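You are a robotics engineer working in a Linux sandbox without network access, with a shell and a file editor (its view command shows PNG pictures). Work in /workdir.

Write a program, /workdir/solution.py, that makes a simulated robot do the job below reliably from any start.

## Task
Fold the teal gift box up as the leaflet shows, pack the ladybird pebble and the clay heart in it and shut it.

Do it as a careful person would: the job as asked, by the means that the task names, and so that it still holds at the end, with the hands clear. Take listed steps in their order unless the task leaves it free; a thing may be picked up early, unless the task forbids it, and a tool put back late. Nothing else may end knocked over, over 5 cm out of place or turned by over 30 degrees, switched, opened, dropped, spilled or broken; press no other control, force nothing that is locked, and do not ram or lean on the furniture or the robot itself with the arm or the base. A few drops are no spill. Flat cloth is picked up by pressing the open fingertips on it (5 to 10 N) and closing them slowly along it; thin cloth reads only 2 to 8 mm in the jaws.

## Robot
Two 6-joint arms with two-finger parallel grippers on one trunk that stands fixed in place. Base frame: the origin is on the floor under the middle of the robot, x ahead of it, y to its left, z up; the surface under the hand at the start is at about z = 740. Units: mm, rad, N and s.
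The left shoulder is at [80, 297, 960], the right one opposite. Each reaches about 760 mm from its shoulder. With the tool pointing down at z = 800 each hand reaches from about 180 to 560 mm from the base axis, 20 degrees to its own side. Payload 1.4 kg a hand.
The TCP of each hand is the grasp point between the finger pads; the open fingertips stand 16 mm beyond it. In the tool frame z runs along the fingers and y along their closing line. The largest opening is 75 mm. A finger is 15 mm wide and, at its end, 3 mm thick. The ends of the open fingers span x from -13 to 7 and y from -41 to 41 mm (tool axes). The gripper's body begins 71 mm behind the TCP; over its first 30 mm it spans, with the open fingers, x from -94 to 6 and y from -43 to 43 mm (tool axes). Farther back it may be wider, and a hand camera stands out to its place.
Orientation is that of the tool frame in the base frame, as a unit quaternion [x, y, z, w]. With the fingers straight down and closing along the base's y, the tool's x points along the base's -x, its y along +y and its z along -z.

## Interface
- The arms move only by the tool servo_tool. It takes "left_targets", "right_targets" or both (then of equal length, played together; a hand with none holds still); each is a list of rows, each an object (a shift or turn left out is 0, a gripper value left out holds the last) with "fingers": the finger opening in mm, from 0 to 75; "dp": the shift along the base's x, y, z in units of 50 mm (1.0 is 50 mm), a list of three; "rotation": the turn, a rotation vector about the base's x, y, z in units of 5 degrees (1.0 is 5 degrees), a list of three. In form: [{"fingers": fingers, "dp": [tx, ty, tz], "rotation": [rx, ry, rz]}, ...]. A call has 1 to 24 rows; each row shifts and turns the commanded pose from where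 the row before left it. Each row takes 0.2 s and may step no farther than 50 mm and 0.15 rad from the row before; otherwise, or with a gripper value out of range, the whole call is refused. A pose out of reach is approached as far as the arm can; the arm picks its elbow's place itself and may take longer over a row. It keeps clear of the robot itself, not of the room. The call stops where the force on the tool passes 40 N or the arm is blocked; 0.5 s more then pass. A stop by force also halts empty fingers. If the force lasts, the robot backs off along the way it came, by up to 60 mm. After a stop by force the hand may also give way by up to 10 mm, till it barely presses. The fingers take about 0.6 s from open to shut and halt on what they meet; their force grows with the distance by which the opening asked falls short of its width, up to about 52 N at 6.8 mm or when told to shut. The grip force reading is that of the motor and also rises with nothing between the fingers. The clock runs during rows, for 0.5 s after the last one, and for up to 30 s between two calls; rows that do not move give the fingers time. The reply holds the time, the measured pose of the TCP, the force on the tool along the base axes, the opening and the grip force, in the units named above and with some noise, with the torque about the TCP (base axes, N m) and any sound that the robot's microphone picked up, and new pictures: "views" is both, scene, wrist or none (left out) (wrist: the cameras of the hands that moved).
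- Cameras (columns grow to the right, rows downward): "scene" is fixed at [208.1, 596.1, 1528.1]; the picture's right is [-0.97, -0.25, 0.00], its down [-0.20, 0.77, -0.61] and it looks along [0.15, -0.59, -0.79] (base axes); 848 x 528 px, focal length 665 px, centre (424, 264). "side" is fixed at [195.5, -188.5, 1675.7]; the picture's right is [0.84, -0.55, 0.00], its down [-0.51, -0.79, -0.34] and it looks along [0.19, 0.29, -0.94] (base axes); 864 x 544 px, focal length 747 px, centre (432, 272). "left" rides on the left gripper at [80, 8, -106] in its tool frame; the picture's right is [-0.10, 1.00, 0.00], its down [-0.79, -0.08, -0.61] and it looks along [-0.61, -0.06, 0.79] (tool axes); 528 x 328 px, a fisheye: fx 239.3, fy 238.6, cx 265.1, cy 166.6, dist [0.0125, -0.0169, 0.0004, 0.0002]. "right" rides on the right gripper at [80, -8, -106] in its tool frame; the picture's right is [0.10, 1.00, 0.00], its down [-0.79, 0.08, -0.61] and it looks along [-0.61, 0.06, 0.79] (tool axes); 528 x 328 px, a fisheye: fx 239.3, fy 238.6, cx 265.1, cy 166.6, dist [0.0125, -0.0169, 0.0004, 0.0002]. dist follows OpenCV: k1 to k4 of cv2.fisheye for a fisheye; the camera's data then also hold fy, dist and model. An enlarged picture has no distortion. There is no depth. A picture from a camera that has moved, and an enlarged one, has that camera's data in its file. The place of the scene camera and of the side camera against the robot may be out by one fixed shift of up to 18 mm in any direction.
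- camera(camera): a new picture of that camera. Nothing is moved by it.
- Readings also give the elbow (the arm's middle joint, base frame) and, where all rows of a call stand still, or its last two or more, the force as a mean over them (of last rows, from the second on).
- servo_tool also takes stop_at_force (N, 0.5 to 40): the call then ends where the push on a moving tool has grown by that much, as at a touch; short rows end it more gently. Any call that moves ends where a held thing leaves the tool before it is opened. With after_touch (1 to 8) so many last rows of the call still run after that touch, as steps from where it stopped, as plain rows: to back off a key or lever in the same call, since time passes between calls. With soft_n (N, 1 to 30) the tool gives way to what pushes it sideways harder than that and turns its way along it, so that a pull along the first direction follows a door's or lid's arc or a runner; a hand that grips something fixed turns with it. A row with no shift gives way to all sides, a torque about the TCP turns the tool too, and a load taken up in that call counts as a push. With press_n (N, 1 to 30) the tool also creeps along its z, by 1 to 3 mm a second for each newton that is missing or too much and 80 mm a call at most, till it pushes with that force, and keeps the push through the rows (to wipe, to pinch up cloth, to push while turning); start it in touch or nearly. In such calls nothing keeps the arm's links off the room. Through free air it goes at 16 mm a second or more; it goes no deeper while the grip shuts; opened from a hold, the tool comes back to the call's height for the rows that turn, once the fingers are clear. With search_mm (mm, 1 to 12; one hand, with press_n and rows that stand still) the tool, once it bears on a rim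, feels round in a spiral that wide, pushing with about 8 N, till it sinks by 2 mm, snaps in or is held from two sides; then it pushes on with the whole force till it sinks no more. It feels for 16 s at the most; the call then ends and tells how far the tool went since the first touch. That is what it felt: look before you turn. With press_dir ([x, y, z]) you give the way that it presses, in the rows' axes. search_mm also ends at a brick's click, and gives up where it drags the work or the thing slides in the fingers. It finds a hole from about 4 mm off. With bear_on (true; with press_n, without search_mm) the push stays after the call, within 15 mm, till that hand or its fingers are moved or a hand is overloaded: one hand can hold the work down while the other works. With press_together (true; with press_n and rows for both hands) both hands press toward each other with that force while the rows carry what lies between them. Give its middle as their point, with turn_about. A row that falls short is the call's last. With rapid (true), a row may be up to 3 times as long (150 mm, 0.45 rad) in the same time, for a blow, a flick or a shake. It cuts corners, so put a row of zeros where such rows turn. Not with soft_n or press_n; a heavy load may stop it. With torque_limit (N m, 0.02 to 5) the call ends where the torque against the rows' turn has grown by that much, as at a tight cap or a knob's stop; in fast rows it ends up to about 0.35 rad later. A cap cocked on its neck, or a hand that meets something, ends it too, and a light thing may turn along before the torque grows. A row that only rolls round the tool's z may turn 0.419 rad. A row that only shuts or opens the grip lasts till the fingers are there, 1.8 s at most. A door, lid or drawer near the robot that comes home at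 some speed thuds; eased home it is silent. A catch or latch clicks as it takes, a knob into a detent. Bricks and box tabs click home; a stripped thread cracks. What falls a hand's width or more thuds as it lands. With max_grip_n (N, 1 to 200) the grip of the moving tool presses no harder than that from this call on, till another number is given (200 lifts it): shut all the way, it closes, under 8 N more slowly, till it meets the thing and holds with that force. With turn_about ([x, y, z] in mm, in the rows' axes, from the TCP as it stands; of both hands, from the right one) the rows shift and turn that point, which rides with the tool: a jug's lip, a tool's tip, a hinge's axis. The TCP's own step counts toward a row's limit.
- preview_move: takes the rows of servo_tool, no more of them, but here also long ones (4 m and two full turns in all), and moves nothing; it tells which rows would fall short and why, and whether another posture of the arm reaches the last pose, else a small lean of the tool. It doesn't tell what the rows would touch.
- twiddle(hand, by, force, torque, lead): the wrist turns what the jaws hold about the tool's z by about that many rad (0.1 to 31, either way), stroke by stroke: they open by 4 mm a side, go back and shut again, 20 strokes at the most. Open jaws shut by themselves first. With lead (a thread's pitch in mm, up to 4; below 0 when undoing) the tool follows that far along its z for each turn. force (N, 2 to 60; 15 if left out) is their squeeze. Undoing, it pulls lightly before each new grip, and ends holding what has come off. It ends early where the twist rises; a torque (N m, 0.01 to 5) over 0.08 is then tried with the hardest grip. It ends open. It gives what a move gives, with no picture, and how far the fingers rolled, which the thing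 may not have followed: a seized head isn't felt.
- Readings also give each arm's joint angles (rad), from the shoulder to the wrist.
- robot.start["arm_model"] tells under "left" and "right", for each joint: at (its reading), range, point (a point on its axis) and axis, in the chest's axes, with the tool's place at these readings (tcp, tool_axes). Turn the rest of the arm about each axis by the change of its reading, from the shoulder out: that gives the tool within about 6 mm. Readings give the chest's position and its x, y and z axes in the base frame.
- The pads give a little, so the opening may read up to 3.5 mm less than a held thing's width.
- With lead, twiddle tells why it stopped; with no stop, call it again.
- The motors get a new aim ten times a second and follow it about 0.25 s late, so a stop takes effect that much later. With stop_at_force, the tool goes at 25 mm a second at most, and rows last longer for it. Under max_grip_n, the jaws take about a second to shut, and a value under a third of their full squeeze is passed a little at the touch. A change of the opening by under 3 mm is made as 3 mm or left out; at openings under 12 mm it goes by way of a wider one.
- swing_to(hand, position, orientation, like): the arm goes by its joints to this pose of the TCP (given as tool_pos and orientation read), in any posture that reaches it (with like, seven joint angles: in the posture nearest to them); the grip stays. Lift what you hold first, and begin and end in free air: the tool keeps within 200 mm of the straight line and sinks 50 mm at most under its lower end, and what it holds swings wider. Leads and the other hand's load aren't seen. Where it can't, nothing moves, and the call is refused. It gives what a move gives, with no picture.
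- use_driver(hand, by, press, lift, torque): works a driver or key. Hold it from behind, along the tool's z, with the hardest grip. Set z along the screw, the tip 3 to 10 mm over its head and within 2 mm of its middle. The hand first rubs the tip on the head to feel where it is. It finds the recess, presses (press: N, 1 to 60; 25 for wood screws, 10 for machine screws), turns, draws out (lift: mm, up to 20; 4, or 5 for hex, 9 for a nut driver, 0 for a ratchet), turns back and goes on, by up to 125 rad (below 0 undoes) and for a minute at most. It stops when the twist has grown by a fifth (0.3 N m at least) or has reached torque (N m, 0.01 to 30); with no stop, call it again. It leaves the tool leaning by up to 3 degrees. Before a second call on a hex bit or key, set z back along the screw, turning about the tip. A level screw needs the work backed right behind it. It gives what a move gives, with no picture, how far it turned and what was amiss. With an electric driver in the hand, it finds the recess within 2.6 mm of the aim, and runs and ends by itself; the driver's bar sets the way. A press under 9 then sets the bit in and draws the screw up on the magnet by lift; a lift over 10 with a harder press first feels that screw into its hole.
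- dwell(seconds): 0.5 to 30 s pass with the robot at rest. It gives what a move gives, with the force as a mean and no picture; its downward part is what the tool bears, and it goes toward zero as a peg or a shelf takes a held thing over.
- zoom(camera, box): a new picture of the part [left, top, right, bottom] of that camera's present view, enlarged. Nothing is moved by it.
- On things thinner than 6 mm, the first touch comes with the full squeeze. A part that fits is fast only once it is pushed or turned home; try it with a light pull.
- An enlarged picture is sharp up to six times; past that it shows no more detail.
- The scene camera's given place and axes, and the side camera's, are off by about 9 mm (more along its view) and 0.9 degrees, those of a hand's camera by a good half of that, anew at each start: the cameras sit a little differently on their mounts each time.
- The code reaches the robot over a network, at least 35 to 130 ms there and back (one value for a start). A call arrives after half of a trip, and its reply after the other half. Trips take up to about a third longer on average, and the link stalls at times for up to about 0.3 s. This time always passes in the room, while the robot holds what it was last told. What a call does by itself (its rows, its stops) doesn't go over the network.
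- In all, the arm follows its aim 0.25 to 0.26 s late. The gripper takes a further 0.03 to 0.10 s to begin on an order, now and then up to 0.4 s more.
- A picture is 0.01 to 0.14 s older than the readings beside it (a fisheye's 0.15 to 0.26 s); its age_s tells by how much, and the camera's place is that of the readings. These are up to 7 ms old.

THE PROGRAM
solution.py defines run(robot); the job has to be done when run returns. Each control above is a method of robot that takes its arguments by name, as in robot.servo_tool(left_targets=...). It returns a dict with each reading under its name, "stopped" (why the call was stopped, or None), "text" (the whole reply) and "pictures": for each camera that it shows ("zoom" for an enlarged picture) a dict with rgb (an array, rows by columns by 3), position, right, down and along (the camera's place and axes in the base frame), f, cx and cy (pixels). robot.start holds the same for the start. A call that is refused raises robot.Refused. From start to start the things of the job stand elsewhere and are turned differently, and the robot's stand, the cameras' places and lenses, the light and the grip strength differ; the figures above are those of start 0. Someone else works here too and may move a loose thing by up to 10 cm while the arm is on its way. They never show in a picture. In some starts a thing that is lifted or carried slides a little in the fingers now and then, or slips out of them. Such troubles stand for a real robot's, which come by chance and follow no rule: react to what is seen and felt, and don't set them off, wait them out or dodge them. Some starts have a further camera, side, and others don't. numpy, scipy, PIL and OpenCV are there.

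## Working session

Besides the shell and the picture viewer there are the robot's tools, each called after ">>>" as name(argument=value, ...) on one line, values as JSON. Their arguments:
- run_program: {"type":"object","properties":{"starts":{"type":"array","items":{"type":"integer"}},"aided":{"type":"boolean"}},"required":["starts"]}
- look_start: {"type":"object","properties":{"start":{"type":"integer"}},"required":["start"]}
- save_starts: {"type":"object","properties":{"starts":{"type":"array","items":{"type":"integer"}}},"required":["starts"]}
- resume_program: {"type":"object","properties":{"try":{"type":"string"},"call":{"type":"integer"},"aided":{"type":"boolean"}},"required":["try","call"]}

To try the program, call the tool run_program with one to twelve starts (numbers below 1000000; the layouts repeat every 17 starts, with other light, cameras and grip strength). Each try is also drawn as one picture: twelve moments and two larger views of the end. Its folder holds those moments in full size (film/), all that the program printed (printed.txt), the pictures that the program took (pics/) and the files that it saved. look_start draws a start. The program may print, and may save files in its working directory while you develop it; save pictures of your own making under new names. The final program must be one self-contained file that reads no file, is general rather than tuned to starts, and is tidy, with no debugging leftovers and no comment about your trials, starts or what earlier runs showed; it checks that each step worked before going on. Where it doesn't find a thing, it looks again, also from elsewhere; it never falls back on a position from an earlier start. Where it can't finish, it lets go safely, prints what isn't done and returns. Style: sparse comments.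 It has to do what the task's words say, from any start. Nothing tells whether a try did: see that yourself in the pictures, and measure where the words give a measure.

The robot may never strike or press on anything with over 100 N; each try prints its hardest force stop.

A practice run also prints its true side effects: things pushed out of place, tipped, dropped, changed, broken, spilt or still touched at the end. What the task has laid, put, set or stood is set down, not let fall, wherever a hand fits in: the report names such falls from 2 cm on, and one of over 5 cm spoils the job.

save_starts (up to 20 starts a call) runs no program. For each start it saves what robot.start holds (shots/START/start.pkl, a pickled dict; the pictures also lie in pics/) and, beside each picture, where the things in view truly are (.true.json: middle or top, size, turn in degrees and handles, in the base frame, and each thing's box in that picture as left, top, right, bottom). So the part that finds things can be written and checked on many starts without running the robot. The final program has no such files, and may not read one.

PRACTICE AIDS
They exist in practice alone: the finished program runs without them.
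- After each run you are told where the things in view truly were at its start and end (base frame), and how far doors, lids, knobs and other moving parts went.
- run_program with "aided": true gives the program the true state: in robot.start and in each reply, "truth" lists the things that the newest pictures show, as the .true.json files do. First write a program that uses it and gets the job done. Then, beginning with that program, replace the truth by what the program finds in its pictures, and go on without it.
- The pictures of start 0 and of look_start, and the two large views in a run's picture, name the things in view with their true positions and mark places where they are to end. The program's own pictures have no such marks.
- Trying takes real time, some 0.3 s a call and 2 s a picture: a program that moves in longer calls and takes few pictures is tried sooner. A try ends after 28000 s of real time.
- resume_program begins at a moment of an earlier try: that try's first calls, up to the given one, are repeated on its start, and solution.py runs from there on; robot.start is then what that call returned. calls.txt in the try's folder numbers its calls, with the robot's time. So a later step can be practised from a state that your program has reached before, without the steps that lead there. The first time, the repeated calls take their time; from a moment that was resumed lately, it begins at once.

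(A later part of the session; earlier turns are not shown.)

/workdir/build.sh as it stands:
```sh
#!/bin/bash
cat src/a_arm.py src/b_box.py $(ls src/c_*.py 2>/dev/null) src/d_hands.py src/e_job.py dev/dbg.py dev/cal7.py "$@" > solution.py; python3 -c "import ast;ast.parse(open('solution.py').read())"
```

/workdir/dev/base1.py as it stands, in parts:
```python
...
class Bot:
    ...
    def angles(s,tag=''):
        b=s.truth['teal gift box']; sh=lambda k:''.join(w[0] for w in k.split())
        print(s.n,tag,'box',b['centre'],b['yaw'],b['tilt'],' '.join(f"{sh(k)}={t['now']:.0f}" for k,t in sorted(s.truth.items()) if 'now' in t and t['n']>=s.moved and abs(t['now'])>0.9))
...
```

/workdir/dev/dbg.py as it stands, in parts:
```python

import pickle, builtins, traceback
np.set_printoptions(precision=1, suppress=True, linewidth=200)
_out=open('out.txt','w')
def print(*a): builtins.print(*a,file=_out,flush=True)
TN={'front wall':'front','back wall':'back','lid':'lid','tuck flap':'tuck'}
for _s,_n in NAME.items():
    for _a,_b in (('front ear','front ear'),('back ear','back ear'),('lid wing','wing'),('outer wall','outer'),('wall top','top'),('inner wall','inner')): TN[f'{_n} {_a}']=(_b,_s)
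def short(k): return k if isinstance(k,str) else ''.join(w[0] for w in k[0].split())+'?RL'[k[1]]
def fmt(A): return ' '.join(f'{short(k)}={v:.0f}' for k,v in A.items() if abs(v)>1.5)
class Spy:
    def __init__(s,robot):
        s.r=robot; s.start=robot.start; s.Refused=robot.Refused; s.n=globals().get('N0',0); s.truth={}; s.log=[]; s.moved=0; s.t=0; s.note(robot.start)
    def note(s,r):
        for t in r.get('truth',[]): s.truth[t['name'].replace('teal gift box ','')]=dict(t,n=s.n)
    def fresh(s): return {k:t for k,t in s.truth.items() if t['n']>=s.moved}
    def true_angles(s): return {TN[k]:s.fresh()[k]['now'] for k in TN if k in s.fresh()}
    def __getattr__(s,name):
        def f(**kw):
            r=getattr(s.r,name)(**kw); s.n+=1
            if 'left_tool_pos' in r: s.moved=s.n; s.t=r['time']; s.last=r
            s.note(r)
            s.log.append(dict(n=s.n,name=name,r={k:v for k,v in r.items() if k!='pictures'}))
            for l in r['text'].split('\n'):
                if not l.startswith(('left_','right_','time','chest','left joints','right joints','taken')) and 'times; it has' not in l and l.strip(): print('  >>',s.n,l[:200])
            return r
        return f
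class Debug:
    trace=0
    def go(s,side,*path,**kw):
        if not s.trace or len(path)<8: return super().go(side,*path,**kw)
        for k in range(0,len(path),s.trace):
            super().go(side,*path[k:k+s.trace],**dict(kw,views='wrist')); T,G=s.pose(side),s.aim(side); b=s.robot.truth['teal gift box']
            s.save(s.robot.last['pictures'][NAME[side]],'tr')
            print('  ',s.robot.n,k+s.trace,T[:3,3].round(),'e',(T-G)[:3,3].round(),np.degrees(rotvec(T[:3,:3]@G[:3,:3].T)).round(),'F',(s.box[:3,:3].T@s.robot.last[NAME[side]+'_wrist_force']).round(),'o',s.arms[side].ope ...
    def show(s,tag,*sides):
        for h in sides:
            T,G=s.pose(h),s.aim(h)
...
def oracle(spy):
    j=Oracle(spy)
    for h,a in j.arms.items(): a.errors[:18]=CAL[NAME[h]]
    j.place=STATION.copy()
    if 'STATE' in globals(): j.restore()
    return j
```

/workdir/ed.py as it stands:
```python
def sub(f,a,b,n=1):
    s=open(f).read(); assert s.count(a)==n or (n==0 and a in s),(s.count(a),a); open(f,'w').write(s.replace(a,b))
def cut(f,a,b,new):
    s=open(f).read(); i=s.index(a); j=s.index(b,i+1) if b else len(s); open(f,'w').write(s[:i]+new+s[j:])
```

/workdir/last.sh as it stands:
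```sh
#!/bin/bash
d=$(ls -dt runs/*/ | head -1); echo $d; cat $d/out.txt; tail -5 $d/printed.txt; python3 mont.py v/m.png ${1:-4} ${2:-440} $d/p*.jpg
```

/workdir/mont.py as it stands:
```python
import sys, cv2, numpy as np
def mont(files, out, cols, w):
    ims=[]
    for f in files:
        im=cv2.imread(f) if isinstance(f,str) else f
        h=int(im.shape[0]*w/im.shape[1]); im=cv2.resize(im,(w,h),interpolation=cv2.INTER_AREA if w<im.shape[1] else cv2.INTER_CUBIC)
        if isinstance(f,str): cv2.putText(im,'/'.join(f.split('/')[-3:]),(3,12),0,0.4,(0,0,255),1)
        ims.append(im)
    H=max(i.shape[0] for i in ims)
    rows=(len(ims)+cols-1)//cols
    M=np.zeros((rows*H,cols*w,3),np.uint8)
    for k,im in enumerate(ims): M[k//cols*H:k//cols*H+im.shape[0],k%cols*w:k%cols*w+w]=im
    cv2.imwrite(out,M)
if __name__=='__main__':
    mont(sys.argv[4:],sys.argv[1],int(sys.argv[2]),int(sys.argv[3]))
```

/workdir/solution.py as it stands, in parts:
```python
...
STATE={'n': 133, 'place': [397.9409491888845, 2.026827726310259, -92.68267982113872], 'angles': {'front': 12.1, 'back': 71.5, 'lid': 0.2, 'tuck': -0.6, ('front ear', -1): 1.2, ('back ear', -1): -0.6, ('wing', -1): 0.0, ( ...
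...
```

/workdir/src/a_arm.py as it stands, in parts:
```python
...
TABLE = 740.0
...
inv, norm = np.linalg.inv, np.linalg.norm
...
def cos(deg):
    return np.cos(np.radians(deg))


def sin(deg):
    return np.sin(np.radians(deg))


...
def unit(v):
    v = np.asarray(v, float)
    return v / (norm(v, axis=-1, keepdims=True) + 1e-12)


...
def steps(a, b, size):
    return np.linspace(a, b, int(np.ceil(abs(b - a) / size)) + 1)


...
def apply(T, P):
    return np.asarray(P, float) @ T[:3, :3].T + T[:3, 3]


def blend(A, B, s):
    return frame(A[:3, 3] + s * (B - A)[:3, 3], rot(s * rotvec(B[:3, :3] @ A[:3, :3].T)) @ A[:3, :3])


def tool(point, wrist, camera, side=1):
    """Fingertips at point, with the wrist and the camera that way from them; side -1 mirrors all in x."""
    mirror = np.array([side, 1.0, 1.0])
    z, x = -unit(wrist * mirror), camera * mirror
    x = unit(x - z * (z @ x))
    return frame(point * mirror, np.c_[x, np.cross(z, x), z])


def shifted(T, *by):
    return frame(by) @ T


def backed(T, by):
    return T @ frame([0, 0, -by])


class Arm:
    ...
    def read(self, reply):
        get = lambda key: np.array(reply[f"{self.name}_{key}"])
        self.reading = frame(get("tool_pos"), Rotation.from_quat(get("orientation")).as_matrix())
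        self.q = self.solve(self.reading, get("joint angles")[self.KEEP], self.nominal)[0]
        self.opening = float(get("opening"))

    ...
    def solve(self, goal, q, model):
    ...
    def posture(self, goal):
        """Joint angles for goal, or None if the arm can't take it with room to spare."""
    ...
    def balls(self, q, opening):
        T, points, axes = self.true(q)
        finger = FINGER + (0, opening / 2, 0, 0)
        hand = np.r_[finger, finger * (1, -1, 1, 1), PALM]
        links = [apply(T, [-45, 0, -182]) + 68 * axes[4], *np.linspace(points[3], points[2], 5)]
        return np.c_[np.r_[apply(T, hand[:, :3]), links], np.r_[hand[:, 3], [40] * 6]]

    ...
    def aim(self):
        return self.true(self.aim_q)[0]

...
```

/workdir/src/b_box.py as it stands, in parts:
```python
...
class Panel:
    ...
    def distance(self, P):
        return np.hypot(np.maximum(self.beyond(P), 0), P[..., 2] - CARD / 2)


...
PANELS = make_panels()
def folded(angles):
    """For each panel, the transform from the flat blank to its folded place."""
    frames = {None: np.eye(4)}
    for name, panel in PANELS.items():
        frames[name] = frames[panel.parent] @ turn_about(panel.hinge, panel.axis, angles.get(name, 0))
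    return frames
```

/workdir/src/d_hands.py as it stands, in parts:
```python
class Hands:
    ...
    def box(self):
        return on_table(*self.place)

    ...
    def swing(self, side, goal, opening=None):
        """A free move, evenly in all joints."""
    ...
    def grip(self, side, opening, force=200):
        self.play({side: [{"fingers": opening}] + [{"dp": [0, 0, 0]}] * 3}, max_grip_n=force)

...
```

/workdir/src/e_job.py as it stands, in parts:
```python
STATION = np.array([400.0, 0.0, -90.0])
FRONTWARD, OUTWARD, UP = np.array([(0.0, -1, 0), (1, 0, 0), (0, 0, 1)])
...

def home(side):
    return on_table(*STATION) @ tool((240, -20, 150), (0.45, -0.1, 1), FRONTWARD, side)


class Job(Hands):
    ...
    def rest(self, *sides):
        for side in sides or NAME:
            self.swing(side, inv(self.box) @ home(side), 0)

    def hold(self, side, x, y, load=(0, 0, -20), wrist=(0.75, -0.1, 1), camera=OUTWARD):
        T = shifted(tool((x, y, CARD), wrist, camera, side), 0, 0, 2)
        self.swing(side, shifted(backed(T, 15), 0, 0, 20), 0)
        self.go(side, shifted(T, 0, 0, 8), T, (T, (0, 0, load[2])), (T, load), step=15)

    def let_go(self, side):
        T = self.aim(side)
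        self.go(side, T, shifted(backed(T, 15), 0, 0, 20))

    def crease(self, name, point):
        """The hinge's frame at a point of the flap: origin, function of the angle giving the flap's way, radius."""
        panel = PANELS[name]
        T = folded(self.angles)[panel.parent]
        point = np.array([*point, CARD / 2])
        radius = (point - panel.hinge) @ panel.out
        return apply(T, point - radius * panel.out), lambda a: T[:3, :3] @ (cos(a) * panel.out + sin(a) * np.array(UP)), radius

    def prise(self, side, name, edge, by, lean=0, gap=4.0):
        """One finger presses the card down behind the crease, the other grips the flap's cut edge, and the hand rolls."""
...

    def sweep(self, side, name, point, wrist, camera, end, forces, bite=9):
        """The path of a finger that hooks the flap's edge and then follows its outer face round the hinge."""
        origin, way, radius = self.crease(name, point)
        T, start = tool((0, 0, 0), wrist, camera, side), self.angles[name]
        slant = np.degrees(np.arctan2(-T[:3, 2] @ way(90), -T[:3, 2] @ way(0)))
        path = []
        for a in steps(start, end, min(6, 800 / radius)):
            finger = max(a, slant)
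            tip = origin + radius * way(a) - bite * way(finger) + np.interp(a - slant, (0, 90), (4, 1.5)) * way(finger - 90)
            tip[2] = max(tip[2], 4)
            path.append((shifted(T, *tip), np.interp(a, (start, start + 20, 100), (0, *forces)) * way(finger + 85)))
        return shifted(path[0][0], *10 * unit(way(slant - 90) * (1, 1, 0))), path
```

View /workdir/v/m.png

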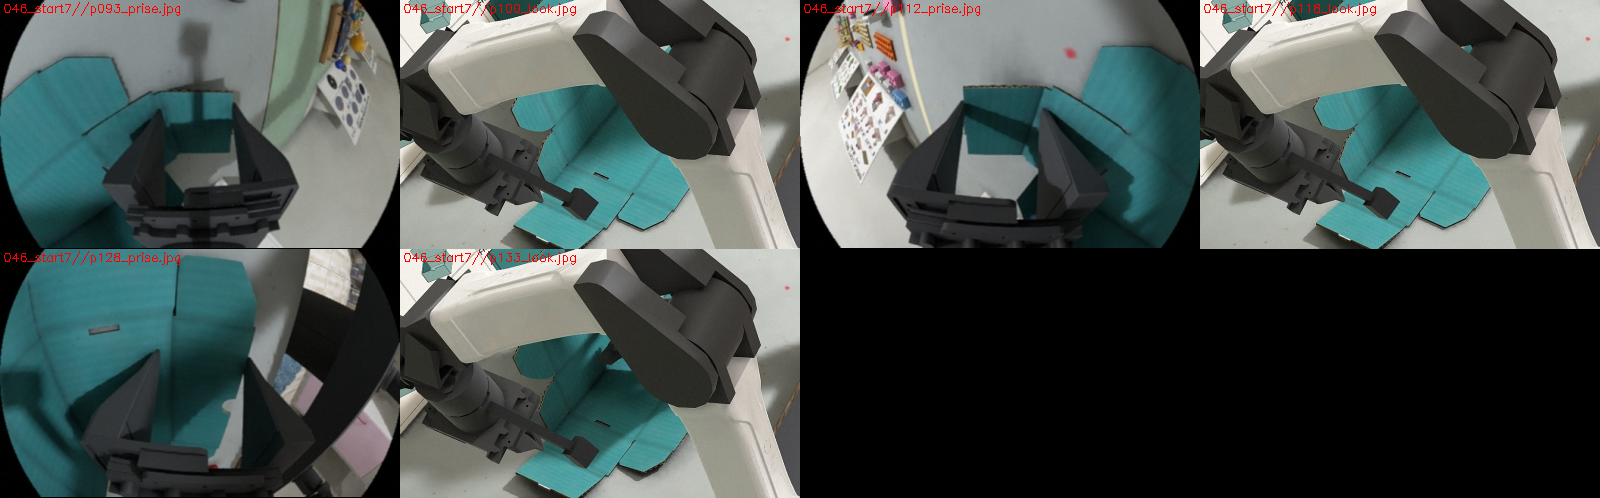

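```bash
cd /workdir && cat > dev/fake.py <<'E'
import pickle,glob,sys
def load(*extra):
    g={}
    src=''.join(open(f).read() for f in sorted(glob.glob('/workdir/src/*.py')))+open('/workdir/dev/cal7.py').read()+''.join(open(f).read() for f in extra)
    src+='''
import pickle
np.set_printoptions(precision=1, suppress=True, linewidth=200)
def short(k): return k if isinstance(k,str) else ''.join(w[0] for w in k[0].split())+'?RL'[k[1]]
class FR:
    start=pickle.load(open('/workdir/shots/7/start.pkl','rb'))
class Fake(Job):
    trace=0
    def play(s,rows,**kw):
        for h,r in rows.items():
            a=s.arms[h]; a.q=a.aim_q
            for x in r: a.opening=x.get('fingers',a.opening)
        s.rows=getattr(s,'rows',0)+max(map(len,rows.values()))
    def wait(s,t): pass
    def show(s,*a): pass
    def snap(s,*a,**k): pass
    def look(s,*a,**k): pass
    def mark(s,*a): pass
    def report(s,side,T,opening=0,angles=None,tag='',n=4):
        arm=s.arms[side]; G=s.box@T; out=apply(G,[-45,0,-182])-arm.point[0]
        q,miss=arm.solve(G,np.array([-np.arctan2(out[1],out[0]),.8,1.5,.8,1.57,0]),arm.true)
        b=arm.balls(q,opening); P=b[:,:3]; o=s.arms[-side]; ob=o.balls(o.aim_q,o.opening); F=folded({**s.angles,**(angles or {})})
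        G_={short(k):p.distance(apply(inv(s.box@F[k]),P))-1.5 for k,p in PANELS.items()}
        G_['table']=P[:,2]-TABLE; G_['plat']=np.maximum(P[:,0]-170,P[:,2]-900); G_['ARM']=(norm(P[:,None]-ob[:,:3],axis=-1)-ob[:,3]).min(-1)
        L=sorted(((v-b[:,3]).min(),k,(v-b[:,3]).argmin()) for k,v in G_.items())
        print(tag,T[:3,3].round(),'ok' if arm.posture(G) is not None else 'NO',f'miss {miss:.0f}',np.degrees(q).round(),' '.join(f'{k}:{d:.0f}({i})' for d,k,i in L[:n]))
def fake():
    j=Fake(FR)
    j.place=STATION.copy()
    if 'STATE' in globals():
        j.place=np.array(STATE['place']); j.angles=dict(STATE['angles'])
        for h,a in j.arms.items():
            for k,v in STATE['arms'][h].items(): setattr(a,k,np.array(v))
            a.load=np.r_[a.load,0,0,0][:6]; a.q=a.aim_q; a.opening=0
    return j
'''
    exec(compile(src,'all','exec'),g); return g
E
cat > t10.py <<'E'
import sys; sys.path.insert(0,'dev'); from fake import load
globals().update(load('runs/046_start7/mark_prised.txt'))
j=fake(); j.rest(1); j.hold(-1,45,20,(0,-3,-20)); j.report(-1,j.aim(-1))
for x in (400,425):
  j.place[0]=x
  for w in ((.85,-.38,1),(.85,-.2,1),(.6,-.3,1),(.4,-.3,1),(1,-.3,1)):
    pre,path=j.sweep(1,'front',(55,-110),w,OUTWARD,132,(9,3.5),10)
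    j.report(1,pre,tag=str(w))
for k in range(0,len(path),4): j.report(1,path[k][0],angles={'front':12+6*k})
E
python3 t10.py
```

```text
 [-45.  20.   5.] ok miss 0 [ 27.  39. 110.   9.  58. -60.] base:1(0) table:4(0) iL:5(29) tuck:17(30)
(0.85, -0.38, 1) [  55. -119.    4.] NO miss 0 [ 52.  22. 157. -44.  83. -44.] plat:-27(30) table:3(0) front:7(1) feR:9(1)
(0.85, -0.2, 1) [  55. -121.    4.] ok miss 0 [ 47.  21. 153. -34.  73. -43.] plat:-8(30) table:3(0) front:6(1) feR:8(1)
(0.6, -0.3, 1) [  55. -120.    4.] NO miss 0 [ 54.  20. 149. -25.  87. -41.] plat:-20(30) table:3(0) front:7(1) feR:11(1)
(0.4, -0.3, 1) [  55. -120.    4.] NO miss 0 [ 58.  22. 141. -11.  94. -38.] plat:-20(30) table:3(0) front:7(1) feR:14(1)
(1, -0.3, 1) [  55. -120.    4.] NO miss 0 [ 47.  24. 158. -48.  74. -45.] plat:-17(30) table:2(0) front:6(1) feR:7(1)
(0.85, -0.38, 1) [  55. -119.    4.] ok miss 0 [ 48.  24. 153. -41.  80. -48.] plat:-5(30) table:3(0) front:7(1) feR:9(1)
(0.85, -0.2, 1) [  55. -121.    4.] ok miss 0 [ 43.  23. 148. -30.  71. -47.] table:3(0) front:6(1) feR:8(1) plat:14(30)
(0.6, -0.3, 1) [  55. -120.    4.] ok miss 0 [ 50.  22. 145. -22.  85. -45.] plat:1(30) table:3(0) front:7(1) feR:11(1)
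(0.4, -0.3, 1) [  55. -120.    4.] ok miss 0 [ 54.  24. 137. -10.  93. -42.] plat:1(30) table:3(0) front:7(1) feR:14(1)
(1, -0.3, 1) [  55. -120.    4.] ok miss 0 [ 43.  25. 154. -44.  71. -48.] table:2(0) plat:5(30) front:6(1) feR:7(1)
 [  55. -110.    4.] ok miss 0 [ 41.  26. 152. -42.  70. -49.] front:-3(1) table:2(0) feR:7(2) plat:13(30)
 [ 55. -99.  27.] ok miss 0 [ 40.  20. 150. -33.  69. -51.] front:-3(1) feR:7(2) plat:23(30) table:25(0)
 [ 55. -80.  44.] ok miss 0 [ 37.  17. 145. -26.  67. -53.] front:-3(1) feR:7(2) iR:37(29) plat:40(30)
 [ 55. -58.  52.] ok miss 0 [ 34.  18. 140. -21.  66. -55.] front:-2(0) feR:8(2) iR:31(29) base:48(0)
 [ 55. -36.  51.] ok miss 0 [ 32.  21. 136. -18.  64. -57.] front:-1(0) feR:11(1) iR:30(29) base:46(0)
 [ 55. -17.  41.] ok miss 0 [ 30.  25. 132. -18.  63. -59.] front:-1(0) feR:14(1) iR:20(29) base:36(0)
```

```bash
cd /workdir && python3 - <<'E'
from ed import *
cut('src/e_job.py','    def sweep(',None,'''    def sweep(self, side, name, point, wrist, camera, end, forces, bite=9, openings=(0, 0)):
        """The path of a finger that hooks the flap's edge and then follows its outer face round the hinge."""
        origin, way, radius = self.crease(name, point)
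        T, start = tool((0, 0, 0), wrist, camera, side), self.angles[name]
        slant = np.degrees(np.arctan2(-T[:3, 2] @ way(90), -T[:3, 2] @ way(0)))
        across = T[:3, 1] * np.sign(T[:3, 1] @ way(slant + 90))
        path = []
        for a in steps(start, end, min(6, 800 / radius)):
            finger, opening = max(a, slant), round(np.interp(a, (60, 110), openings) / 5) * 5
            tip = origin + radius * way(a) - bite * way(finger) + np.interp(a - slant, (0, 90), (0 if opening else 4, 1.5)) * way(finger - 90)
            tip[2] = max(tip[2], 4)
            path.append((shifted(T, *tip + across * opening / 2), np.interp(a, (start, start + 20, 100), (0, *forces)) * way(finger + 85), opening))
        return shifted(path[0][0], *8 * unit(way(slant - 90) * (1, 1, 0))), path
''')
E
cat > t10.py <<'E'
import sys; sys.path.insert(0,'dev'); from fake import load
globals().update(load('runs/046_start7/mark_prised.txt'))
j=fake(); j.rest(1); j.hold(-1,40,12,(0,-3,-20),(.65,-.15,1)); j.report(-1,j.aim(-1))
for w in ((.7,-.22,1),):
    pre,path=j.sweep(1,'front',(55,-110),w,OUTWARD,132,(9,3.5),10,(75,35))
    j.report(1,pre,75,tag=str(w))
for k in range(0,len(path),4): j.report(1,path[k][0],path[k][2],angles={'front':12+6*k},n=6)
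E
python3 t10.py
cat > dev/x2.py <<'E'
def main(spy):
    j=oracle(spy); j.rest(1)
    j.hold(-1,40,12,(0,-3,-20),(.65,-.15,1))
    pre,path=j.sweep(1,'front',(55,-110),(.7,-.22,1),OUTWARD,132,(8,3.5),10,(75,35))
    j.swing(1,shifted(pre,0,0,25),75); j.trace=3; j.go(1,pre,*path); j.trace=0; j.show('sw',1); j.snap('sw')
    j.wait(8); j.go(1,*[p[0] for p in path[::-1][:11]]); j.go(1,backed(j.aim(1),40)); j.look(); j.mark('front')
E
./build.sh runs/046_start7/mark_prised.txt dev/x2.py
```

```text
 [-40.  12.   5.] ok miss 0 [ 31.  37. 113.   6.  64. -58.] base:1(0) table:4(0) iL:18(29) wL:32(18)
(0.7, -0.22, 1) [ 55. -78.  13.] ok miss 0 [ 43.  21. 142. -19.  76. -48.] front:2(1) table:4(0) feR:10(1) base:17(8)
 [ 55. -70.  13.] ok miss 0 [ 42.  22. 141. -18.  75. -49.] front:-3(1) table:4(0) feR:9(2) base:17(8) oR:28(8) iR:29(29)
 [ 55. -60.  36.] ok miss 0 [ 41.  18. 138. -11.  74. -50.] front:-3(1) feR:9(2) table:27(0) base:40(8) plat:41(30) iR:43(29)
 [ 55. -41.  53.] ok miss 0 [ 38.  17. 133.  -5.  73. -52.] front:-5(0) feR:9(2) table:44(0) oR:48(0) base:49(0) ARM:49(15)
 [ 55. -28.  58.] ok miss 0 [ 37.  18. 130.  -2.  72. -54.] front:-6(0) feR:9(2) base:49(0) ARM:50(15) table:51(0) oR:54(0)
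 [ 55. -17.  54.] ok miss 0 [ 36.  20. 128.  -2.  72. -55.] front:-4(0) feR:11(2) base:46(0) ARM:48(15) table:49(0) oR:52(0)
 [55.  2. 44.] ok miss 0 [ 34.  25. 125.  -2.  71. -57.] front:-2(0) feR:15(1) base:36(0) back:39(8) table:39(0) oR:43(0)
```

>>> resume_program(try="046_start7", call=133, aided=true)

```text
start 7: the program ran to its end; ended at 241 s after 21 calls; force stops 0; side effects: gift box is still touched; picture: runs/048_start7/film.png
truly, at the start (base frame, mm): teal gift box middle [364.0, -8.0, 741.0], turned -98.0 degrees; ladybird pebble middle [286.0, 249.0, 751.0], turned -126.0 degrees; teal gift box inside top [368.0, -8.0, 743.0], turned -98.0 degrees; clay heart middle [290.0, -398.0, 748.0], turned -104.0 degrees; teal gift box right inner wall middle [340.0, -187.0, 741.0], turned to -0.0 degrees (shut 90.0, open 0.0); teal gift box right wall top middle [345.0, -154.0, 741.0], turned to -0.0 degrees (shut 90.0, open 0.0); teal gift box right outer wall middle [349.0, -121.0, 741.0], turned to -0.0 degrees (shut 90.0, open 0.0); teal gift box right back ear middle [428.0, -118.0, 741.0], turned to 0.0 degrees (shut 90.0, open 0.0); teal gift box right lid wing middle [507.0, -122.0, 741.0], turned to 0.0 degrees (shut 90.0, open 0.0); teal gift box right front ear middle [273.0, -98.0, 741.0], turned to -0.0 degrees (shut 90.0, open 0.0); teal gift box left front ear middle [300.0, 103.0, 741.0], turned to -0.0 degrees (shut 90.0, open 0.0); teal gift box front wall middle [286.0, 3.0, 741.0], turned to 0.0 degrees (shut 90.0, open 0.0); teal gift box back wall middle [443.0, -18.0, 741.0], turned to -0.0 degrees (shut 90.0, open 0.0); teal gift box left outer wall middle [379.0, 105.0, 741.0], turned to -0.0 degrees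 (shut 90.0, open 0.0); teal gift box left wall top middle [384.0, 139.0, 741.0], turned to -0.0 degrees (shut 90.0, open 0.0); teal gift box lid middle [520.0, -28.0, 741.0], turned to -0.0 degrees (shut 90.0, open 0.0)
truly, at the end (base frame, mm): teal gift box middle [401.0, 2.0, 741.0], turned -91.0 degrees; ladybird pebble middle [286.0, 249.0, 751.0], turned -126.0 degrees; teal gift box inside top [405.0, 1.0, 743.0], turned -91.0 degrees; clay heart middle [290.0, -398.0, 748.0], turned -104.0 degrees; teal gift box left outer wall middle [402.0, 116.0, 742.0], turned to 0.1 degrees (shut 90.0, open 0.0); teal gift box left back ear middle [461.0, 102.0, 769.0], turned to -0.6 degrees (shut 90.0, open 0.0); teal gift box back wall middle [460.0, 1.0, 770.0], turned to 70.8 degrees (shut 90.0, open 0.0); teal gift box right front ear middle [341.0, -99.0, 769.0], turned to 0.0 degrees (shut 90.0, open 0.0); teal gift box left front ear middle [344.0, 103.0, 769.0], turned to 1.2 degrees (shut 90.0, open 0.0); teal gift box front wall middle [342.0, 2.0, 770.0], turned to 69.6 degrees (shut 90.0, open 0.0); teal gift box left wall top middle [403.0, 149.0, 742.0], turned to 0.6 degrees (shut 90.0, open 0.0); teal gift box right outer wall middle [400.0, -112.0, 742.0], turned to 0.0 degrees (shut 90.0, open 0.0); teal gift box left lid wing middle [487.0, 95.0, 844.0], turned to 0.0 degrees (shut 90.0, open 0.0); teal gift box lid middle [486.0, 1.0, 844.0], turned to 0.2 degrees (shut 90.0, open 0.0); teal gift box right wall top middle [400.0, -146.0, 742.0], turned to 0.6 degrees (shut 90.0, open 0.0); teal gift box left inner wall middle [403.0, 181.0, 751.0], turned to 18.6 degrees (shut 90.0, open 0.0)
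truly, parts that move: teal gift box right inner wall turns from 90 (shut) to 0 (open) degrees: -0 at the start, -0 to 18.3 on the way, 18.3 at the end; teal gift box right wall top turns from 90 (shut) to 0 (open) degrees: -0 at the start, -0 to 0.6 on the way, 0.6 at the end; teal gift box right outer wall turns from 90 (shut) to 0 (open) degrees: -0 at the start, -0 to -0 on the way, 0 at the end; teal gift box right back ear turns from 90 (shut) to 0 (open) degrees: 0 at the start, -0.6 to 0 on the way, -0.6 at the end; teal gift box right lid wing turns from 90 (shut) to 0 (open) degrees: 0 at the start, 0 to 1.4 on the way, 1.4 at the end; teal gift box right front ear turns from 90 (shut) to 0 (open) degrees: -0 at the start, -0 to -0 on the way, 0 at the end; teal gift box left front ear turns from 90 (shut) to 0 (open) degrees: -0 at the start, -0 to 1.2 on the way, 1.2 at the end; teal gift box front wall turns from 90 (shut) to 0 (open) degrees: 0 at the start, 0 to 118.6 on the way, 69.6 at the end
```

```bash
cd /workdir && ./last.sh 5 320 | cut -c1-170
```

```text
runs/048_start7/
   138 3 [ 56. -67.  16.] e [ 1.  1. -2.] [ 0. -0. -0.] F [ 0. -3. -4.] o 75.0 g 0.0 [398.0, 2.0, 741.0] -93.0 front=14 back=71 iL=19
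   139 6 [ 59. -53.  37.] e [4. 6. 1.] [ 2. -1. -1.] F [ 1. -5. -2.] o 75.0 g 0.2 [401.0, 2.0, 741.0] -91.0 front=34 back=71 iL=19
   140 9 [ 58. -40.  52.] e [3. 7. 2.] [ 2. -1. -1.] F [ 2. -6. -1.] o 75.0 g 0.4 [401.0, 2.0, 741.0] -91.0 front=54 back=71
   141 12 [ 54. -18.  66.] e [-1. 16.  9.] [ 3.  0. -1.] F [ 2. -6. -0.] o 64.8 g 1.8 [401.0, 2.0, 741.0] -91.0 front=84 back=71
   142 15 [ 54. -12.  65.] e [-1. 13.  7.] [ 3.  0. -1.] F [ 2. -6.  1.] o 49.9 g 1.6 [401.0, 2.0, 741.0] -91.0 front=98 back=71
   143 18 [53. -6. 61.] e [-2. 10.  7.] [ 2.  0. -1.] F [ 4. -7.  5.] o 34.7 g 0.9 [401.0, 2.0, 741.0] -91.0 front=112 back=71
   144 21 [51. -3. 52.] e [-4. -0.  5.] [ 0.  1. -0.] F [ 3. -8.  5.] o 34.7 g 0.8 [401.0, 2.0, 741.0] -91.0 front=118 back=71
   145 24 [51. -2. 51.] e [-4. -4.  7.] [-1.  1. -0.] F [  5. -12.   9.] o 35.0 g 2.0 [401.0, 2.0, 741.0] -91.0 front=119 back=71
145 sw R p [51.5 -2.3 51.1] err [-3.5 -3.8  7.4] F [  4.9 -11.7   9.4] o 35.0 g 2.0 q [ 34.  23. 125.  -2.  70. -56.]
147 t=227 sw [401.0, 2.0, 741.0] -91.0 0 front=119 back=71
154 t=241 look [401.0, 2.0, 741.0] -91.0 0 front=70 back=71 iL=19
MARK front 154
```

```bash
cd /workdir && python3 mont.py v/m.png 3 520 runs/048_start7/p145_tr.jpg runs/048_start7/p14*_sw.jpg runs/048_start7/p154*; ls runs/048_start7/film | head -30
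```

```text
00_202s.png
01_202s.png
02_214s.png
03_214s.png
04_227s.png
05_227s.png
06_227s.png
07_227s.png
08_240s.png
09_240s.png
10_241s.png
11_241s.png
```

View /workdir/v/m.png

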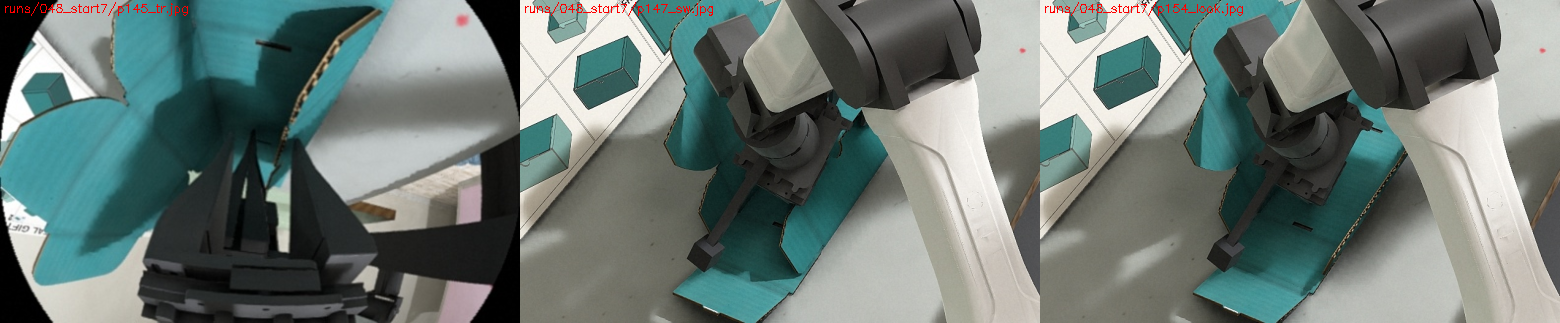

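```bash
cd /workdir
cat >> src/e_job.py <<'E'

    def ear_path(self, side, wall):
        """A fingertip takes the ear round low down, where the push has little leverage on the wall."""
        name, sign = (wall + " ear", side), PANELS[wall].out[1]
        first, last = (tool((0, 0, 0), *way, side) for way in EAR_WAYS[wall])
        path = []
        for a in steps(self.angles[name] - 15, 162, 10):
            lean = min(self.angles[wall], 78) + np.interp(a, (-15, 15, 90, 150), (0, 10, 2, -6))
            T = blend(first, last, np.interp(a, (15, 125), (0, 1)))
            ear = folded({wall: lean, name: a})[name]
            push = ear[:3, 2]
            tip = apply(ear, (side * 114, sign * 63, 0)) - push * (np.abs(push @ T[:3, :2]) @ (5.5, 2.7))
            path.append((shifted(T, *tip), push * np.interp(a - self.angles[name], (0, 20, 70), (0, 3, 1.8))))
        return path

    def fold_ear(self, side, wall):
        path = self.ear_path(side, wall)
        self.swing(side, backed(path[0][0], 30), 0)
        self.go(side, *path, step=12)
        self.wait(4)
        self.snap("ear", side)
        back = [T for T, _ in path[:-11:-1]]
        self.go(side, *back, backed(back[-1], 30))
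E
python3 - <<'E'
from ed import *
sub('src/e_job.py','\n\n\ndef home','''
EAR_WAYS = {
    "back": (((1, 0, 1), FRONTWARD), ((0.6, -0.55, 1), (-0.6, -1, 0))),
    "front": (((0.7, -0.3, 1), OUTWARD), ((0.7, 0.05, 1), OUTWARD)),
}


def home''')
E
cat > t10.py <<'E'
import sys; sys.path.insert(0,'dev'); from fake import load
globals().update(load('runs/048_start7/mark_front.txt'))
j=fake(); j.let_go(-1); j.hold(-1,45,0,(0,0,-20),(.65,-.1,1)); j.report(-1,j.aim(-1))
for w in ('back','front'):
  path=j.ear_path(1,w)
  for k in range(0,len(path),3): j.report(1,path[k][0],angles={(w+' ear',1):-15+9.85*k,w:85 if 0<k<8 else 71},n=6)
  j.angles[w+' ear',1]=88
E
python3 t10.py
```

```text
 [-45.  -0.   5.] ok miss 0 [ 30.  36. 114.   8.  64. -55.] base:1(0) table:4(0) iL:16(29) front:27(16)
 [111.  68.  10.] ok miss 0 [ 9. 56. 85. 28. 47.  8.] beR:-5(1) table:8(0) oR:15(0) wR:17(18) tR:23(1) base:27(0)
 [115.  50.  15.] ok miss 0 [ 9. 52. 92. 25. 47.  8.] beR:3(0) oR:11(0) table:14(0) tR:21(1) wR:22(18) iR:25(1)
 [110.  34.  19.] ok miss 0 [ 11.  44. 108.   8.  52.  21.] beR:4(0) oR:15(0) table:18(0) wR:19(18) tR:27(1) base:30(0)
 [96. 23. 23.] ok miss 0 [ 14.  37. 120.  -6.  59.  36.] beR:2(0) wR:19(24) oR:19(0) table:22(0) base:24(0) back:32(0)
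 [77. 21. 26.] ok miss 0 [ 19.  33. 127. -16.  69.  49.] beR:2(0) wR:15(24) base:22(0) oR:22(0) table:25(0) back:30(1)
 [60. 29. 25.] ok miss 0 [ 24.  33. 127. -19.  77.  58.] beR:0(0) wR:9(24) back:21(3) base:21(0) table:24(0) lid:24(3)
 [49. 41. 21.] ok miss 0 [ 25.  36. 123. -18.  77.  59.] wR:-5(24) beR:1(0) back:7(3) lid:14(5) base:17(0) table:20(0)
 [112. -67.  10.] ok miss 0 [ 32.  18. 150. -23.  71. -61.] feR:-7(1) table:9(0) oR:15(0) front:16(13) plat:23(30) tR:26(0)
 [114. -48.  16.] ok miss 0 [ 30.  19. 146. -18.  70. -64.] feR:0(1) oR:12(0) table:15(0) front:18(13) tR:26(0) base:32(0)
 [109. -34.  20.] ok miss 0 [ 28.  21. 137.  -7.  67. -64.] feR:0(3) front:13(5) oR:16(0) table:19(0) base:30(0) tR:33(0)
 [ 96. -24.  24.] ok miss 0 [ 27.  25. 128.   2.  64. -63.] feR:-3(3) oR:20(0) table:23(0) base:24(0) front:29(5) beR:31(0)
 [ 78. -21.  27.] ok miss 0 [ 29.  28. 121.  10.  62. -61.] feR:2(3) base:23(0) oR:23(0) beR:25(0) table:26(0) front:29(0)
 [ 61. -28.  26.] ok miss 0 [ 31.  31. 117.  13.  61. -58.] feR:1(0) base:22(0) front:22(0) table:25(0) oR:28(0) beR:28(14)
 [ 49. -43.  20.] ok miss 0 [ 33.  31. 119.   9.  61. -55.] feR:-2(0) front:7(0) base:16(0) table:19(0) iR:25(29) oR:32(0)
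```

```bash
cd /workdir && sed -i 's/((0.6, -0.55, 1), (-0.6, -1, 0))/((0.7, -0.75, 1), (-0.8, -1, 0))/' src/e_job.py && python3 t10.py | sed -n 4,8p
cat > dev/x2.py <<'E'
def main(spy):
    j=oracle(spy); j.let_go(-1)
    for s in (1,-1):
        j.hold(-s,45,0,(0,0,-20),(.65,-.1,1))
        for w in ('back','front'):
            j.trace=4*(s>0); j.fold_ear(s,w); j.trace=0; j.look()
        j.let_go(-s); j.rest(); j.look()
    j.mark('ears')
E
./build.sh runs/048_start7/mark_front.txt dev/x2.py
```

```text
 [110.  34.  19.] ok miss 0 [ 10.  43. 111.   4.  51.  24.] beR:4(0) oR:15(0) table:18(0) wR:23(18) tR:26(1) iR:29(16)
 [96. 23. 23.] ok miss 0 [ 13.  37. 125. -16.  58.  40.] beR:2(0) oR:19(0) table:22(0) base:24(0) wR:28(7) back:33(0)
 [78. 21. 26.] ok miss 0 [ 19.  34. 134. -30.  68.  56.] beR:2(0) base:21(0) oR:22(0) table:24(0) wR:30(24) back:31(0)
 [59. 29. 25.] ok miss 0 [ 24.  34. 135. -36.  78.  66.] beR:0(0) base:20(0) back:23(0) table:23(0) wR:25(24) oR:27(1)
 [49. 42. 20.] ok miss 0 [ 25.  37. 131. -35.  79.  67.] beR:1(0) wR:9(24) back:10(3) base:16(0) feR:18(29) front:19(29)
```

>>> resume_program(try="048_start7", call=154, aided=true)

```text
start 7: the program ran to its end; ended at 362 s after 71 calls; force stops 0; side effects: none; picture: runs/049_start7/film.png
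truly, at the start (base frame, mm): teal gift box middle [364.0, -8.0, 741.0], turned -98.0 degrees; ladybird pebble middle [286.0, 249.0, 751.0], turned -126.0 degrees; teal gift box inside top [368.0, -8.0, 743.0], turned -98.0 degrees; clay heart middle [290.0, -398.0, 748.0], turned -104.0 degrees; teal gift box right inner wall middle [340.0, -187.0, 741.0], turned to -0.0 degrees (shut 90.0, open 0.0); teal gift box right wall top middle [345.0, -154.0, 741.0], turned to -0.0 degrees (shut 90.0, open 0.0); teal gift box right outer wall middle [349.0, -121.0, 741.0], turned to -0.0 degrees (shut 90.0, open 0.0); teal gift box right back ear middle [428.0, -118.0, 741.0], turned to 0.0 degrees (shut 90.0, open 0.0); teal gift box right lid wing middle [507.0, -122.0, 741.0], turned to 0.0 degrees (shut 90.0, open 0.0); teal gift box right front ear middle [273.0, -98.0, 741.0], turned to -0.0 degrees (shut 90.0, open 0.0); teal gift box left front ear middle [300.0, 103.0, 741.0], turned to -0.0 degrees (shut 90.0, open 0.0); teal gift box front wall middle [286.0, 3.0, 741.0], turned to 0.0 degrees (shut 90.0, open 0.0); teal gift box back wall middle [443.0, -18.0, 741.0], turned to -0.0 degrees (shut 90.0, open 0.0); teal gift box left outer wall middle [379.0, 105.0, 741.0], turned to -0.0 degrees (shut 90.0, open 0.0); teal gift box left wall top middle [384.0, 139.0, 741.0], turned to -0.0 degrees (shut 90.0, open 0.0); teal gift box lid middle [520.0, -28.0, 741.0], turned to -0.0 degrees (shut 90.0, open 0.0)
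truly, at the end (base frame, mm): teal gift box middle [402.0, 1.0, 741.0], turned -91.0 degrees; ladybird pebble middle [286.0, 249.0, 751.0], turned -126.0 degrees; teal gift box inside top [406.0, 1.0, 743.0], turned -91.0 degrees; clay heart middle [290.0, -398.0, 748.0], turned -104.0 degrees; teal gift box right inner wall middle [401.0, -178.0, 751.0], turned to 18.3 degrees (shut 90.0, open 0.0); teal gift box left inner wall middle [404.0, 180.0, 751.0], turned to 18.6 degrees (shut 90.0, open 0.0); teal gift box right wall top middle [401.0, -147.0, 742.0], turned to 0.6 degrees (shut 90.0, open 0.0); teal gift box left wall top middle [404.0, 149.0, 742.0], turned to 0.6 degrees (shut 90.0, open 0.0); teal gift box left front ear middle [338.0, 103.0, 765.0], turned to -1.3 degrees (shut 90.0, open 0.0); teal gift box right lid wing middle [506.0, -94.0, 834.0], turned to 1.3 degrees (shut 90.0, open 0.0); teal gift box right outer wall middle [401.0, -113.0, 742.0], turned to 0.0 degrees (shut 90.0, open 0.0); teal gift box left outer wall middle [403.0, 115.0, 742.0], turned to 0.1 degrees (shut 90.0, open 0.0); teal gift box right front ear middle [354.0, -76.0, 777.0], turned to 95.8 degrees (shut 90.0, open 0.0); teal gift box left lid wing middle [508.0, 94.0, 834.0], turned to 0.0 degrees (shut 90.0, open 0.0); teal gift box right back ear middle [448.0, -77.0, 777.0], turned to 95.8 degrees (shut 90.0, open 0.0); teal gift box left back ear middle [449.0, 79.0, 777.0], turned to 95.8 degrees (shut 90.0, open 0.0)
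truly, parts that move: teal gift box right inner wall turns from 90 (shut) to 0 (open) degrees: -0 at the start, -0 to 18.3 on the way, 18.3 at the end; teal gift box right wall top turns from 90 (shut) to 0 (open) degrees: -0 at the start, -0 to 0.6 on the way, 0.6 at the end; teal gift box right outer wall turns from 90 (shut) to 0 (open) degrees: -0 at the start, -0 to -0 on the way, 0 at the end; teal gift box right back ear turns from 90 (shut) to 0 (open) degrees: 0 at the start, -0.6 to 164.8 on the way, 95.8 at the end; teal gift box right lid wing turns from 90 (shut) to 0 (open) degrees: 0 at the start, 0 to 1.4 on the way, 1.3 at the end; teal gift box right front ear turns from 90 (shut) to 0 (open) degrees: -0 at the start, -0 to 165.1 on the way, 95.8 at the end; teal gift box left front ear turns from 90 (shut) to 0 (open) degrees: -0 at the start, -5.5 to 1.2 on the way, -1.3 at the end; teal gift box front wall turns from 90 (shut) to 0 (open) degrees: 0 at the start, 0 to 118.6 on the way, 56.3 at the end
```

```bash
cd /workdir && ./last.sh 6 280 | cut -c1-170
```

```text
runs/049_start7/
   160 4 [114.  43.  10.] e [-0. -7. -5.] [-1.  0.  0.] F [ 0.  4. -1.] o 0.0 g 41.0 [402.0, 1.0, 741.0] -91.0 front=70 back=76 beR=23 iR=18
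   161 8 [102.  23.  17.] e [-4. -7. -3.] [-1.  1.  1.] F [ 1.  5. -3.] o 0.0 g 40.5 [402.0, 1.0, 741.0] -91.0 front=70 back=76 beR=62 iR=18
   162 12 [80. 17. 24.] e [-4. -3. -1.] [-0.  1.  1.] F [ 1.  2. -4.] o 0.0 g 40.6 [402.0, 1.0, 741.0] -91.0 front=70 back=72 beR=98 iR=18
   163 16 [57. 33. 29.] e [-2.  4.  4.] [1. 1. 0.] F [ 2. -2.  2.] o 0.0 g 40.8 [402.0, 1.0, 741.0] -91.0 front=70 back=67 beR=136
   164 20 [50. 46. 23.] e [1. 4. 2.] [ 1. -0. -1.] F [ 3. -6.  4.] o 0.0 g 40.6 [402.0, 1.0, 741.0] -91.0 front=70 back=59 beR=165
166 t=265 ear [402.0, 1.0, 741.0] -91.0 0 front=70 back=59 beR=165
   167 4 [60. 26. 20.] e [ 1. -4. -5.] [-1. -0. -0.] F [-2.  3. -4.] o 0.0 g 41.3 [402.0, 1.0, 741.0] -91.0 front=70 back=60 beR=131 iR=18
   168 8 [83. 22. 28.] e [-1.  2.  2.] [ 0. -0.  0.] F [-0. -4.  2.] o 0.0 g 40.0 [402.0, 1.0, 741.0] -91.0 front=70 back=60 beR=97 iR=18
   169 12 [115.  13.  41.] e [-1. -2. -4.] [-0. -0. -0.] F [-2.  2. -3.] o 0.0 g 40.4 [402.0, 1.0, 741.0] -91.0 front=70 back=60 beR=96 iR=18
174 t=270 look [402.0, 1.0, 741.0] -91.0 0 front=70 back=60 beR=96 iR=18
   177 4 [112. -43.  19.] e [-2.  5.  3.] [1. 0. 0.] F [ 1. -4.  3.] o 0.0 g 41.0 [402.0, 1.0, 741.0] -91.0 front=82 back=60 iL=19 feR=22 beR=96 iR=18
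   178 8 [106. -30.  21.] e [ 0.  0. -0.] [0. 0. 0.] F [ 2. -7.  1.] o 0.0 g 40.8 [402.0, 1.0, 741.0] -91.0 front=89 back=60 iL=19 feR=54 beR=96 iR=18
   179 12 [ 87. -29.  23.] e [ 3. -8. -3.] [-2. -0.  0.] F [ 5. -4. -1.] o 0.0 g 40.7 [402.0, 1.0, 741.0] -91.0 front=89 back=60 iL=19 feR=99 beR=96 iR=18
   180 16 [ 60. -31.  27.] e [-1. -3.  1.] [-0.  0.  0.] F [ 2. -1.  1.] o 0.0 g 40.8 [402.0, 1.0, 741.0] -91.0 front=63 back=60 iL=19 feR=134 beR=96 iR=18
   181 20 [ 49. -48.  20.] e [ 0. -5. -1.] [-1. -0.  0.] F [1. 3. 1.] o 0.0 g 41.0 [402.0, 1.0, 741.0] -91.0 front=60 back=60 iL=19 feR=165 beR=96 iR=18
183 t=289 ear [402.0, 1.0, 741.0] -91.0 0 front=60 back=60 iL=19 feR=165 beR=96 iR=18
   184 4 [ 61. -26.  27.] e [-0.  2.  1.] [ 0. -0. -0.] F [ 2. -4.  2.] o 0.0 g 40.3 [402.0, 1.0, 741.0] -91.0 front=60 back=60 iL=19 feR=131 beR=96 iR=18
   185 8 [ 85. -23.  23.] e [ 1. -2. -3.] [-1. -0.  0.] F [-2.  6. -2.] o 0.0 g 40.9 [402.0, 1.0, 741.0] -91.0 front=60 back=60 iL=19 feR=98 beR=96 iR=18
   186 12 [114. -28.  45.] e [ 1. -2. -4.] [-0. -0.  0.] F [-3.  3. -2.] o 0.0 g 40.6 [402.0, 1.0, 741.0] -91.0 front=60 back=60 iL=19 feR=96 beR=96 iR=18
190 t=294 look [402.0, 1.0, 741.0] -91.0 0 front=60 back=60 iL=19 feR=96 beR=96 iR=18
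197 t=305 look [402.0, 1.0, 741.0] -91.0 0 iL=19 feR=96 beR=96 iR=18
203 t=325 ear [402.0, 1.0, 741.0] -91.0 0 front=60 back=56 beL=164 feR=96 beR=96
208 t=329 look [402.0, 1.0, 741.0] -91.0 0 front=60 back=58 beL=96 iL=19 feR=96 beR=96
213 t=345 ear [402.0, 1.0, 741.0] -91.0 0 front=56 back=58 beL=96 iL=19 feR=96 beR=96 iR=18
218 t=349 look [402.0, 1.0, 741.0] -91.0 0 front=56 back=58 beL=96 iL=19 feR=96 beR=96 iR=18
225 t=361 look [402.0, 1.0, 741.0] -91.0 0 beL=96 iL=19 feR=96 beR=96 iR=18
MARK ears 225
```

```bash
cd /workdir && cat >> src/e_job.py <<'E'

    def roll_path(self, side):
        """One finger raises the side flap and tucks its inner wall down, while the other backs the outer wall."""
        names = [(part, side) for part in ("outer", "top", "inner")]
        outer, bend = self.angles[names[0]], self.angles[names[1]] + self.angles[names[2]]
        path = []
        for total in steps(outer + bend, 255, 6):
            a = np.interp(total, (outer + bend, max(130, bend + 95)), (outer, 90))
            wall = folded(dict(zip(names, (a, (total - a) / 2, (total - a) / 2))))[names[2]]
            slant = np.interp(total, (110, 180), (55, 90))
            finger = np.array([side * cos(max(total, slant)), 0, sin(max(total, slant))])
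            push = np.cross(finger, (0, side, 0))
            T = tool((0, 0, 0), (cos(slant), -0.5, sin(slant)), FRONTWARD, side)
            across = T[:3, 1] * np.sign(T[0, 1]) * side
            tip = apply(wall, (side * 210.7, -8, 0)) - 11 * finger + np.interp(total, (150, 215), (3.5, 0)) * across - 2 * push * (total > 120)
            tip[2] = max(tip[2], 5)
            opening = round(np.interp(total, (110, 160, 192, 207), (0, 72, 72, 86 - side * tip[0])) / 4) * 4
            load = push * np.interp(total - outer - bend, (0, 20), (0, 1)) * np.interp(total, (120, 140, 200, 240), (2.5, 4, 4, 0))
            path.append((shifted(T, *tip + across * opening / 2), load, opening))
        return path

    def roll(self, side):
        path = self.roll_path(side)
        before = shifted(path[0][0], 14 * side, 0, 0)
        self.swing(side, backed(before, 30), 0)
        self.go(side, before, *path, step=15)
        T = path[-1][0]
        T = shifted(T, 80 * side - T[0, 3], 0, 0)
        self.go(side, *[(T, (0, 0, 0), 0)] * 6, max_grip_n=20)
        self.show("roll", side); self.snap("roll", side)
        self.grip(side, 30)
        self.go(side, backed(T, 75))
E
cat > t10.py <<'E'
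import sys; sys.path.insert(0,'dev'); from fake import load
globals().update(load('runs/049_start7/mark_ears.txt'))
j=fake(); j.hold(-1,32,0,(3,0,-20),(.55,-.08,1)); j.angles.update(front=88,back=88); j.angles['front ear',-1]=90; j.report(-1,j.aim(-1))
path=j.roll_path(1)
for k in range(0,len(path),3): j.report(1,path[k][0],path[k][2],tag=path[k][2],n=6)
E
python3 t10.py
cat > dev/x2.py <<'E'
def main(spy):
    j=oracle(spy); j.hold(-1,32,0,(3,0,-20),(.55,-.08,1))
    j.trace=3; j.roll(1); j.trace=0; j.rest(1); j.look(); j.mark('roll')
E
./build.sh runs/049_start7/mark_ears.txt dev/x2.py
```

```text
 [-32.  -0.   5.] ok miss 0 [ 33.  39. 108.  14.  68. -53.] tuck:-24(30) base:1(0) table:4(0) wL:6(30)
0 [204.  -8.  10.] ok miss 0 [  0.  28. 142. -23.  61.  13.] iR:-3(1) table:8(0) tR:51(0) plat:52(29) oR:57(0) wR:110(5)
0 [194.  -8.  43.] ok miss 0 [  2.  20. 142. -16.  62.  15.] iR:21(0) table:42(0) plat:52(29) tR:57(0) oR:62(0) wR:95(3)
0 [174.  -8.  72.] ok miss 0 [  6.  13. 140. -10.  64.  19.] plat:53(29) iR:55(0) table:71(0) tR:72(0) oR:75(0) wR:75(1)
0 [151.  -8.  93.] ok miss 0 [ 11.  10. 138.  -6.  67.  23.] plat:53(29) wR:61(1) front:78(0) feR:80(0) iR:83(0) beR:86(0)
0 [123.  -8. 106.] ok miss 0 [ 16.   9. 136.  -5.  70.  28.] wR:47(5) plat:53(29) front:56(0) feR:65(0) back:71(0) beR:73(0)
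0 [ 92.  -8. 111.] ok miss 0 [ 22.   9. 134.  -5.  73.  33.] wR:43(13) plat:53(29) feR:54(0) lid:59(3) front:60(0) tuck:61(1)
20 [ 72.  -8. 105.] ok miss 0 [ 29.  12. 128.   1.  83.  34.] wR:39(13) tuck:40(24) lid:40(5) feR:43(8) front:52(8) beR:53(8)
48 [69. -8. 92.] ok miss 0 [ 33.  15. 123.   7.  92.  33.] tuck:25(24) feR:32(8) wR:36(13) lid:37(5) ARM:37(1) front:42(8)
72 [73. -8. 81.] ok miss 0 [ 36.  19. 119.  13. 100.  32.] tuck:19(24) ARM:23(4) lid:34(7) wR:35(13) feR:35(8) front:42(9)
72 [68. -8. 72.] ok miss 0 [ 41.  24. 112.  20. 108.  33.] ARM:1(6) tuck:18(24) feR:30(8) wR:30(24) lid:31(7) front:37(0)
68 [65. -8. 57.] ok miss 0 [ 41.  27. 112.  18. 109.  34.] ARM:-4(6) tuck:17(23) feR:19(8) lid:24(22) wR:25(23) beR:26(8)
52 [61. -8. 42.] ok miss 0 [ 42.  29. 112.  15. 109.  34.] ARM:-0(7) feR:4(9) beR:13(9) tuck:17(23) lid:18(23) wR:18(23)
44 [65. -8. 29.] ok miss 0 [ 41.  31. 114.  12. 109.  33.] feR:1(9) beR:10(9) ARM:10(7) lid:16(23) tuck:16(24) front:17(12)
32 [72. -8. 20.] ok miss 0 [ 40.  31. 115.  10. 108.  33.] feR:0(10) beR:9(11) front:12(4) wR:15(22) lid:16(23) oR:16(8)
```

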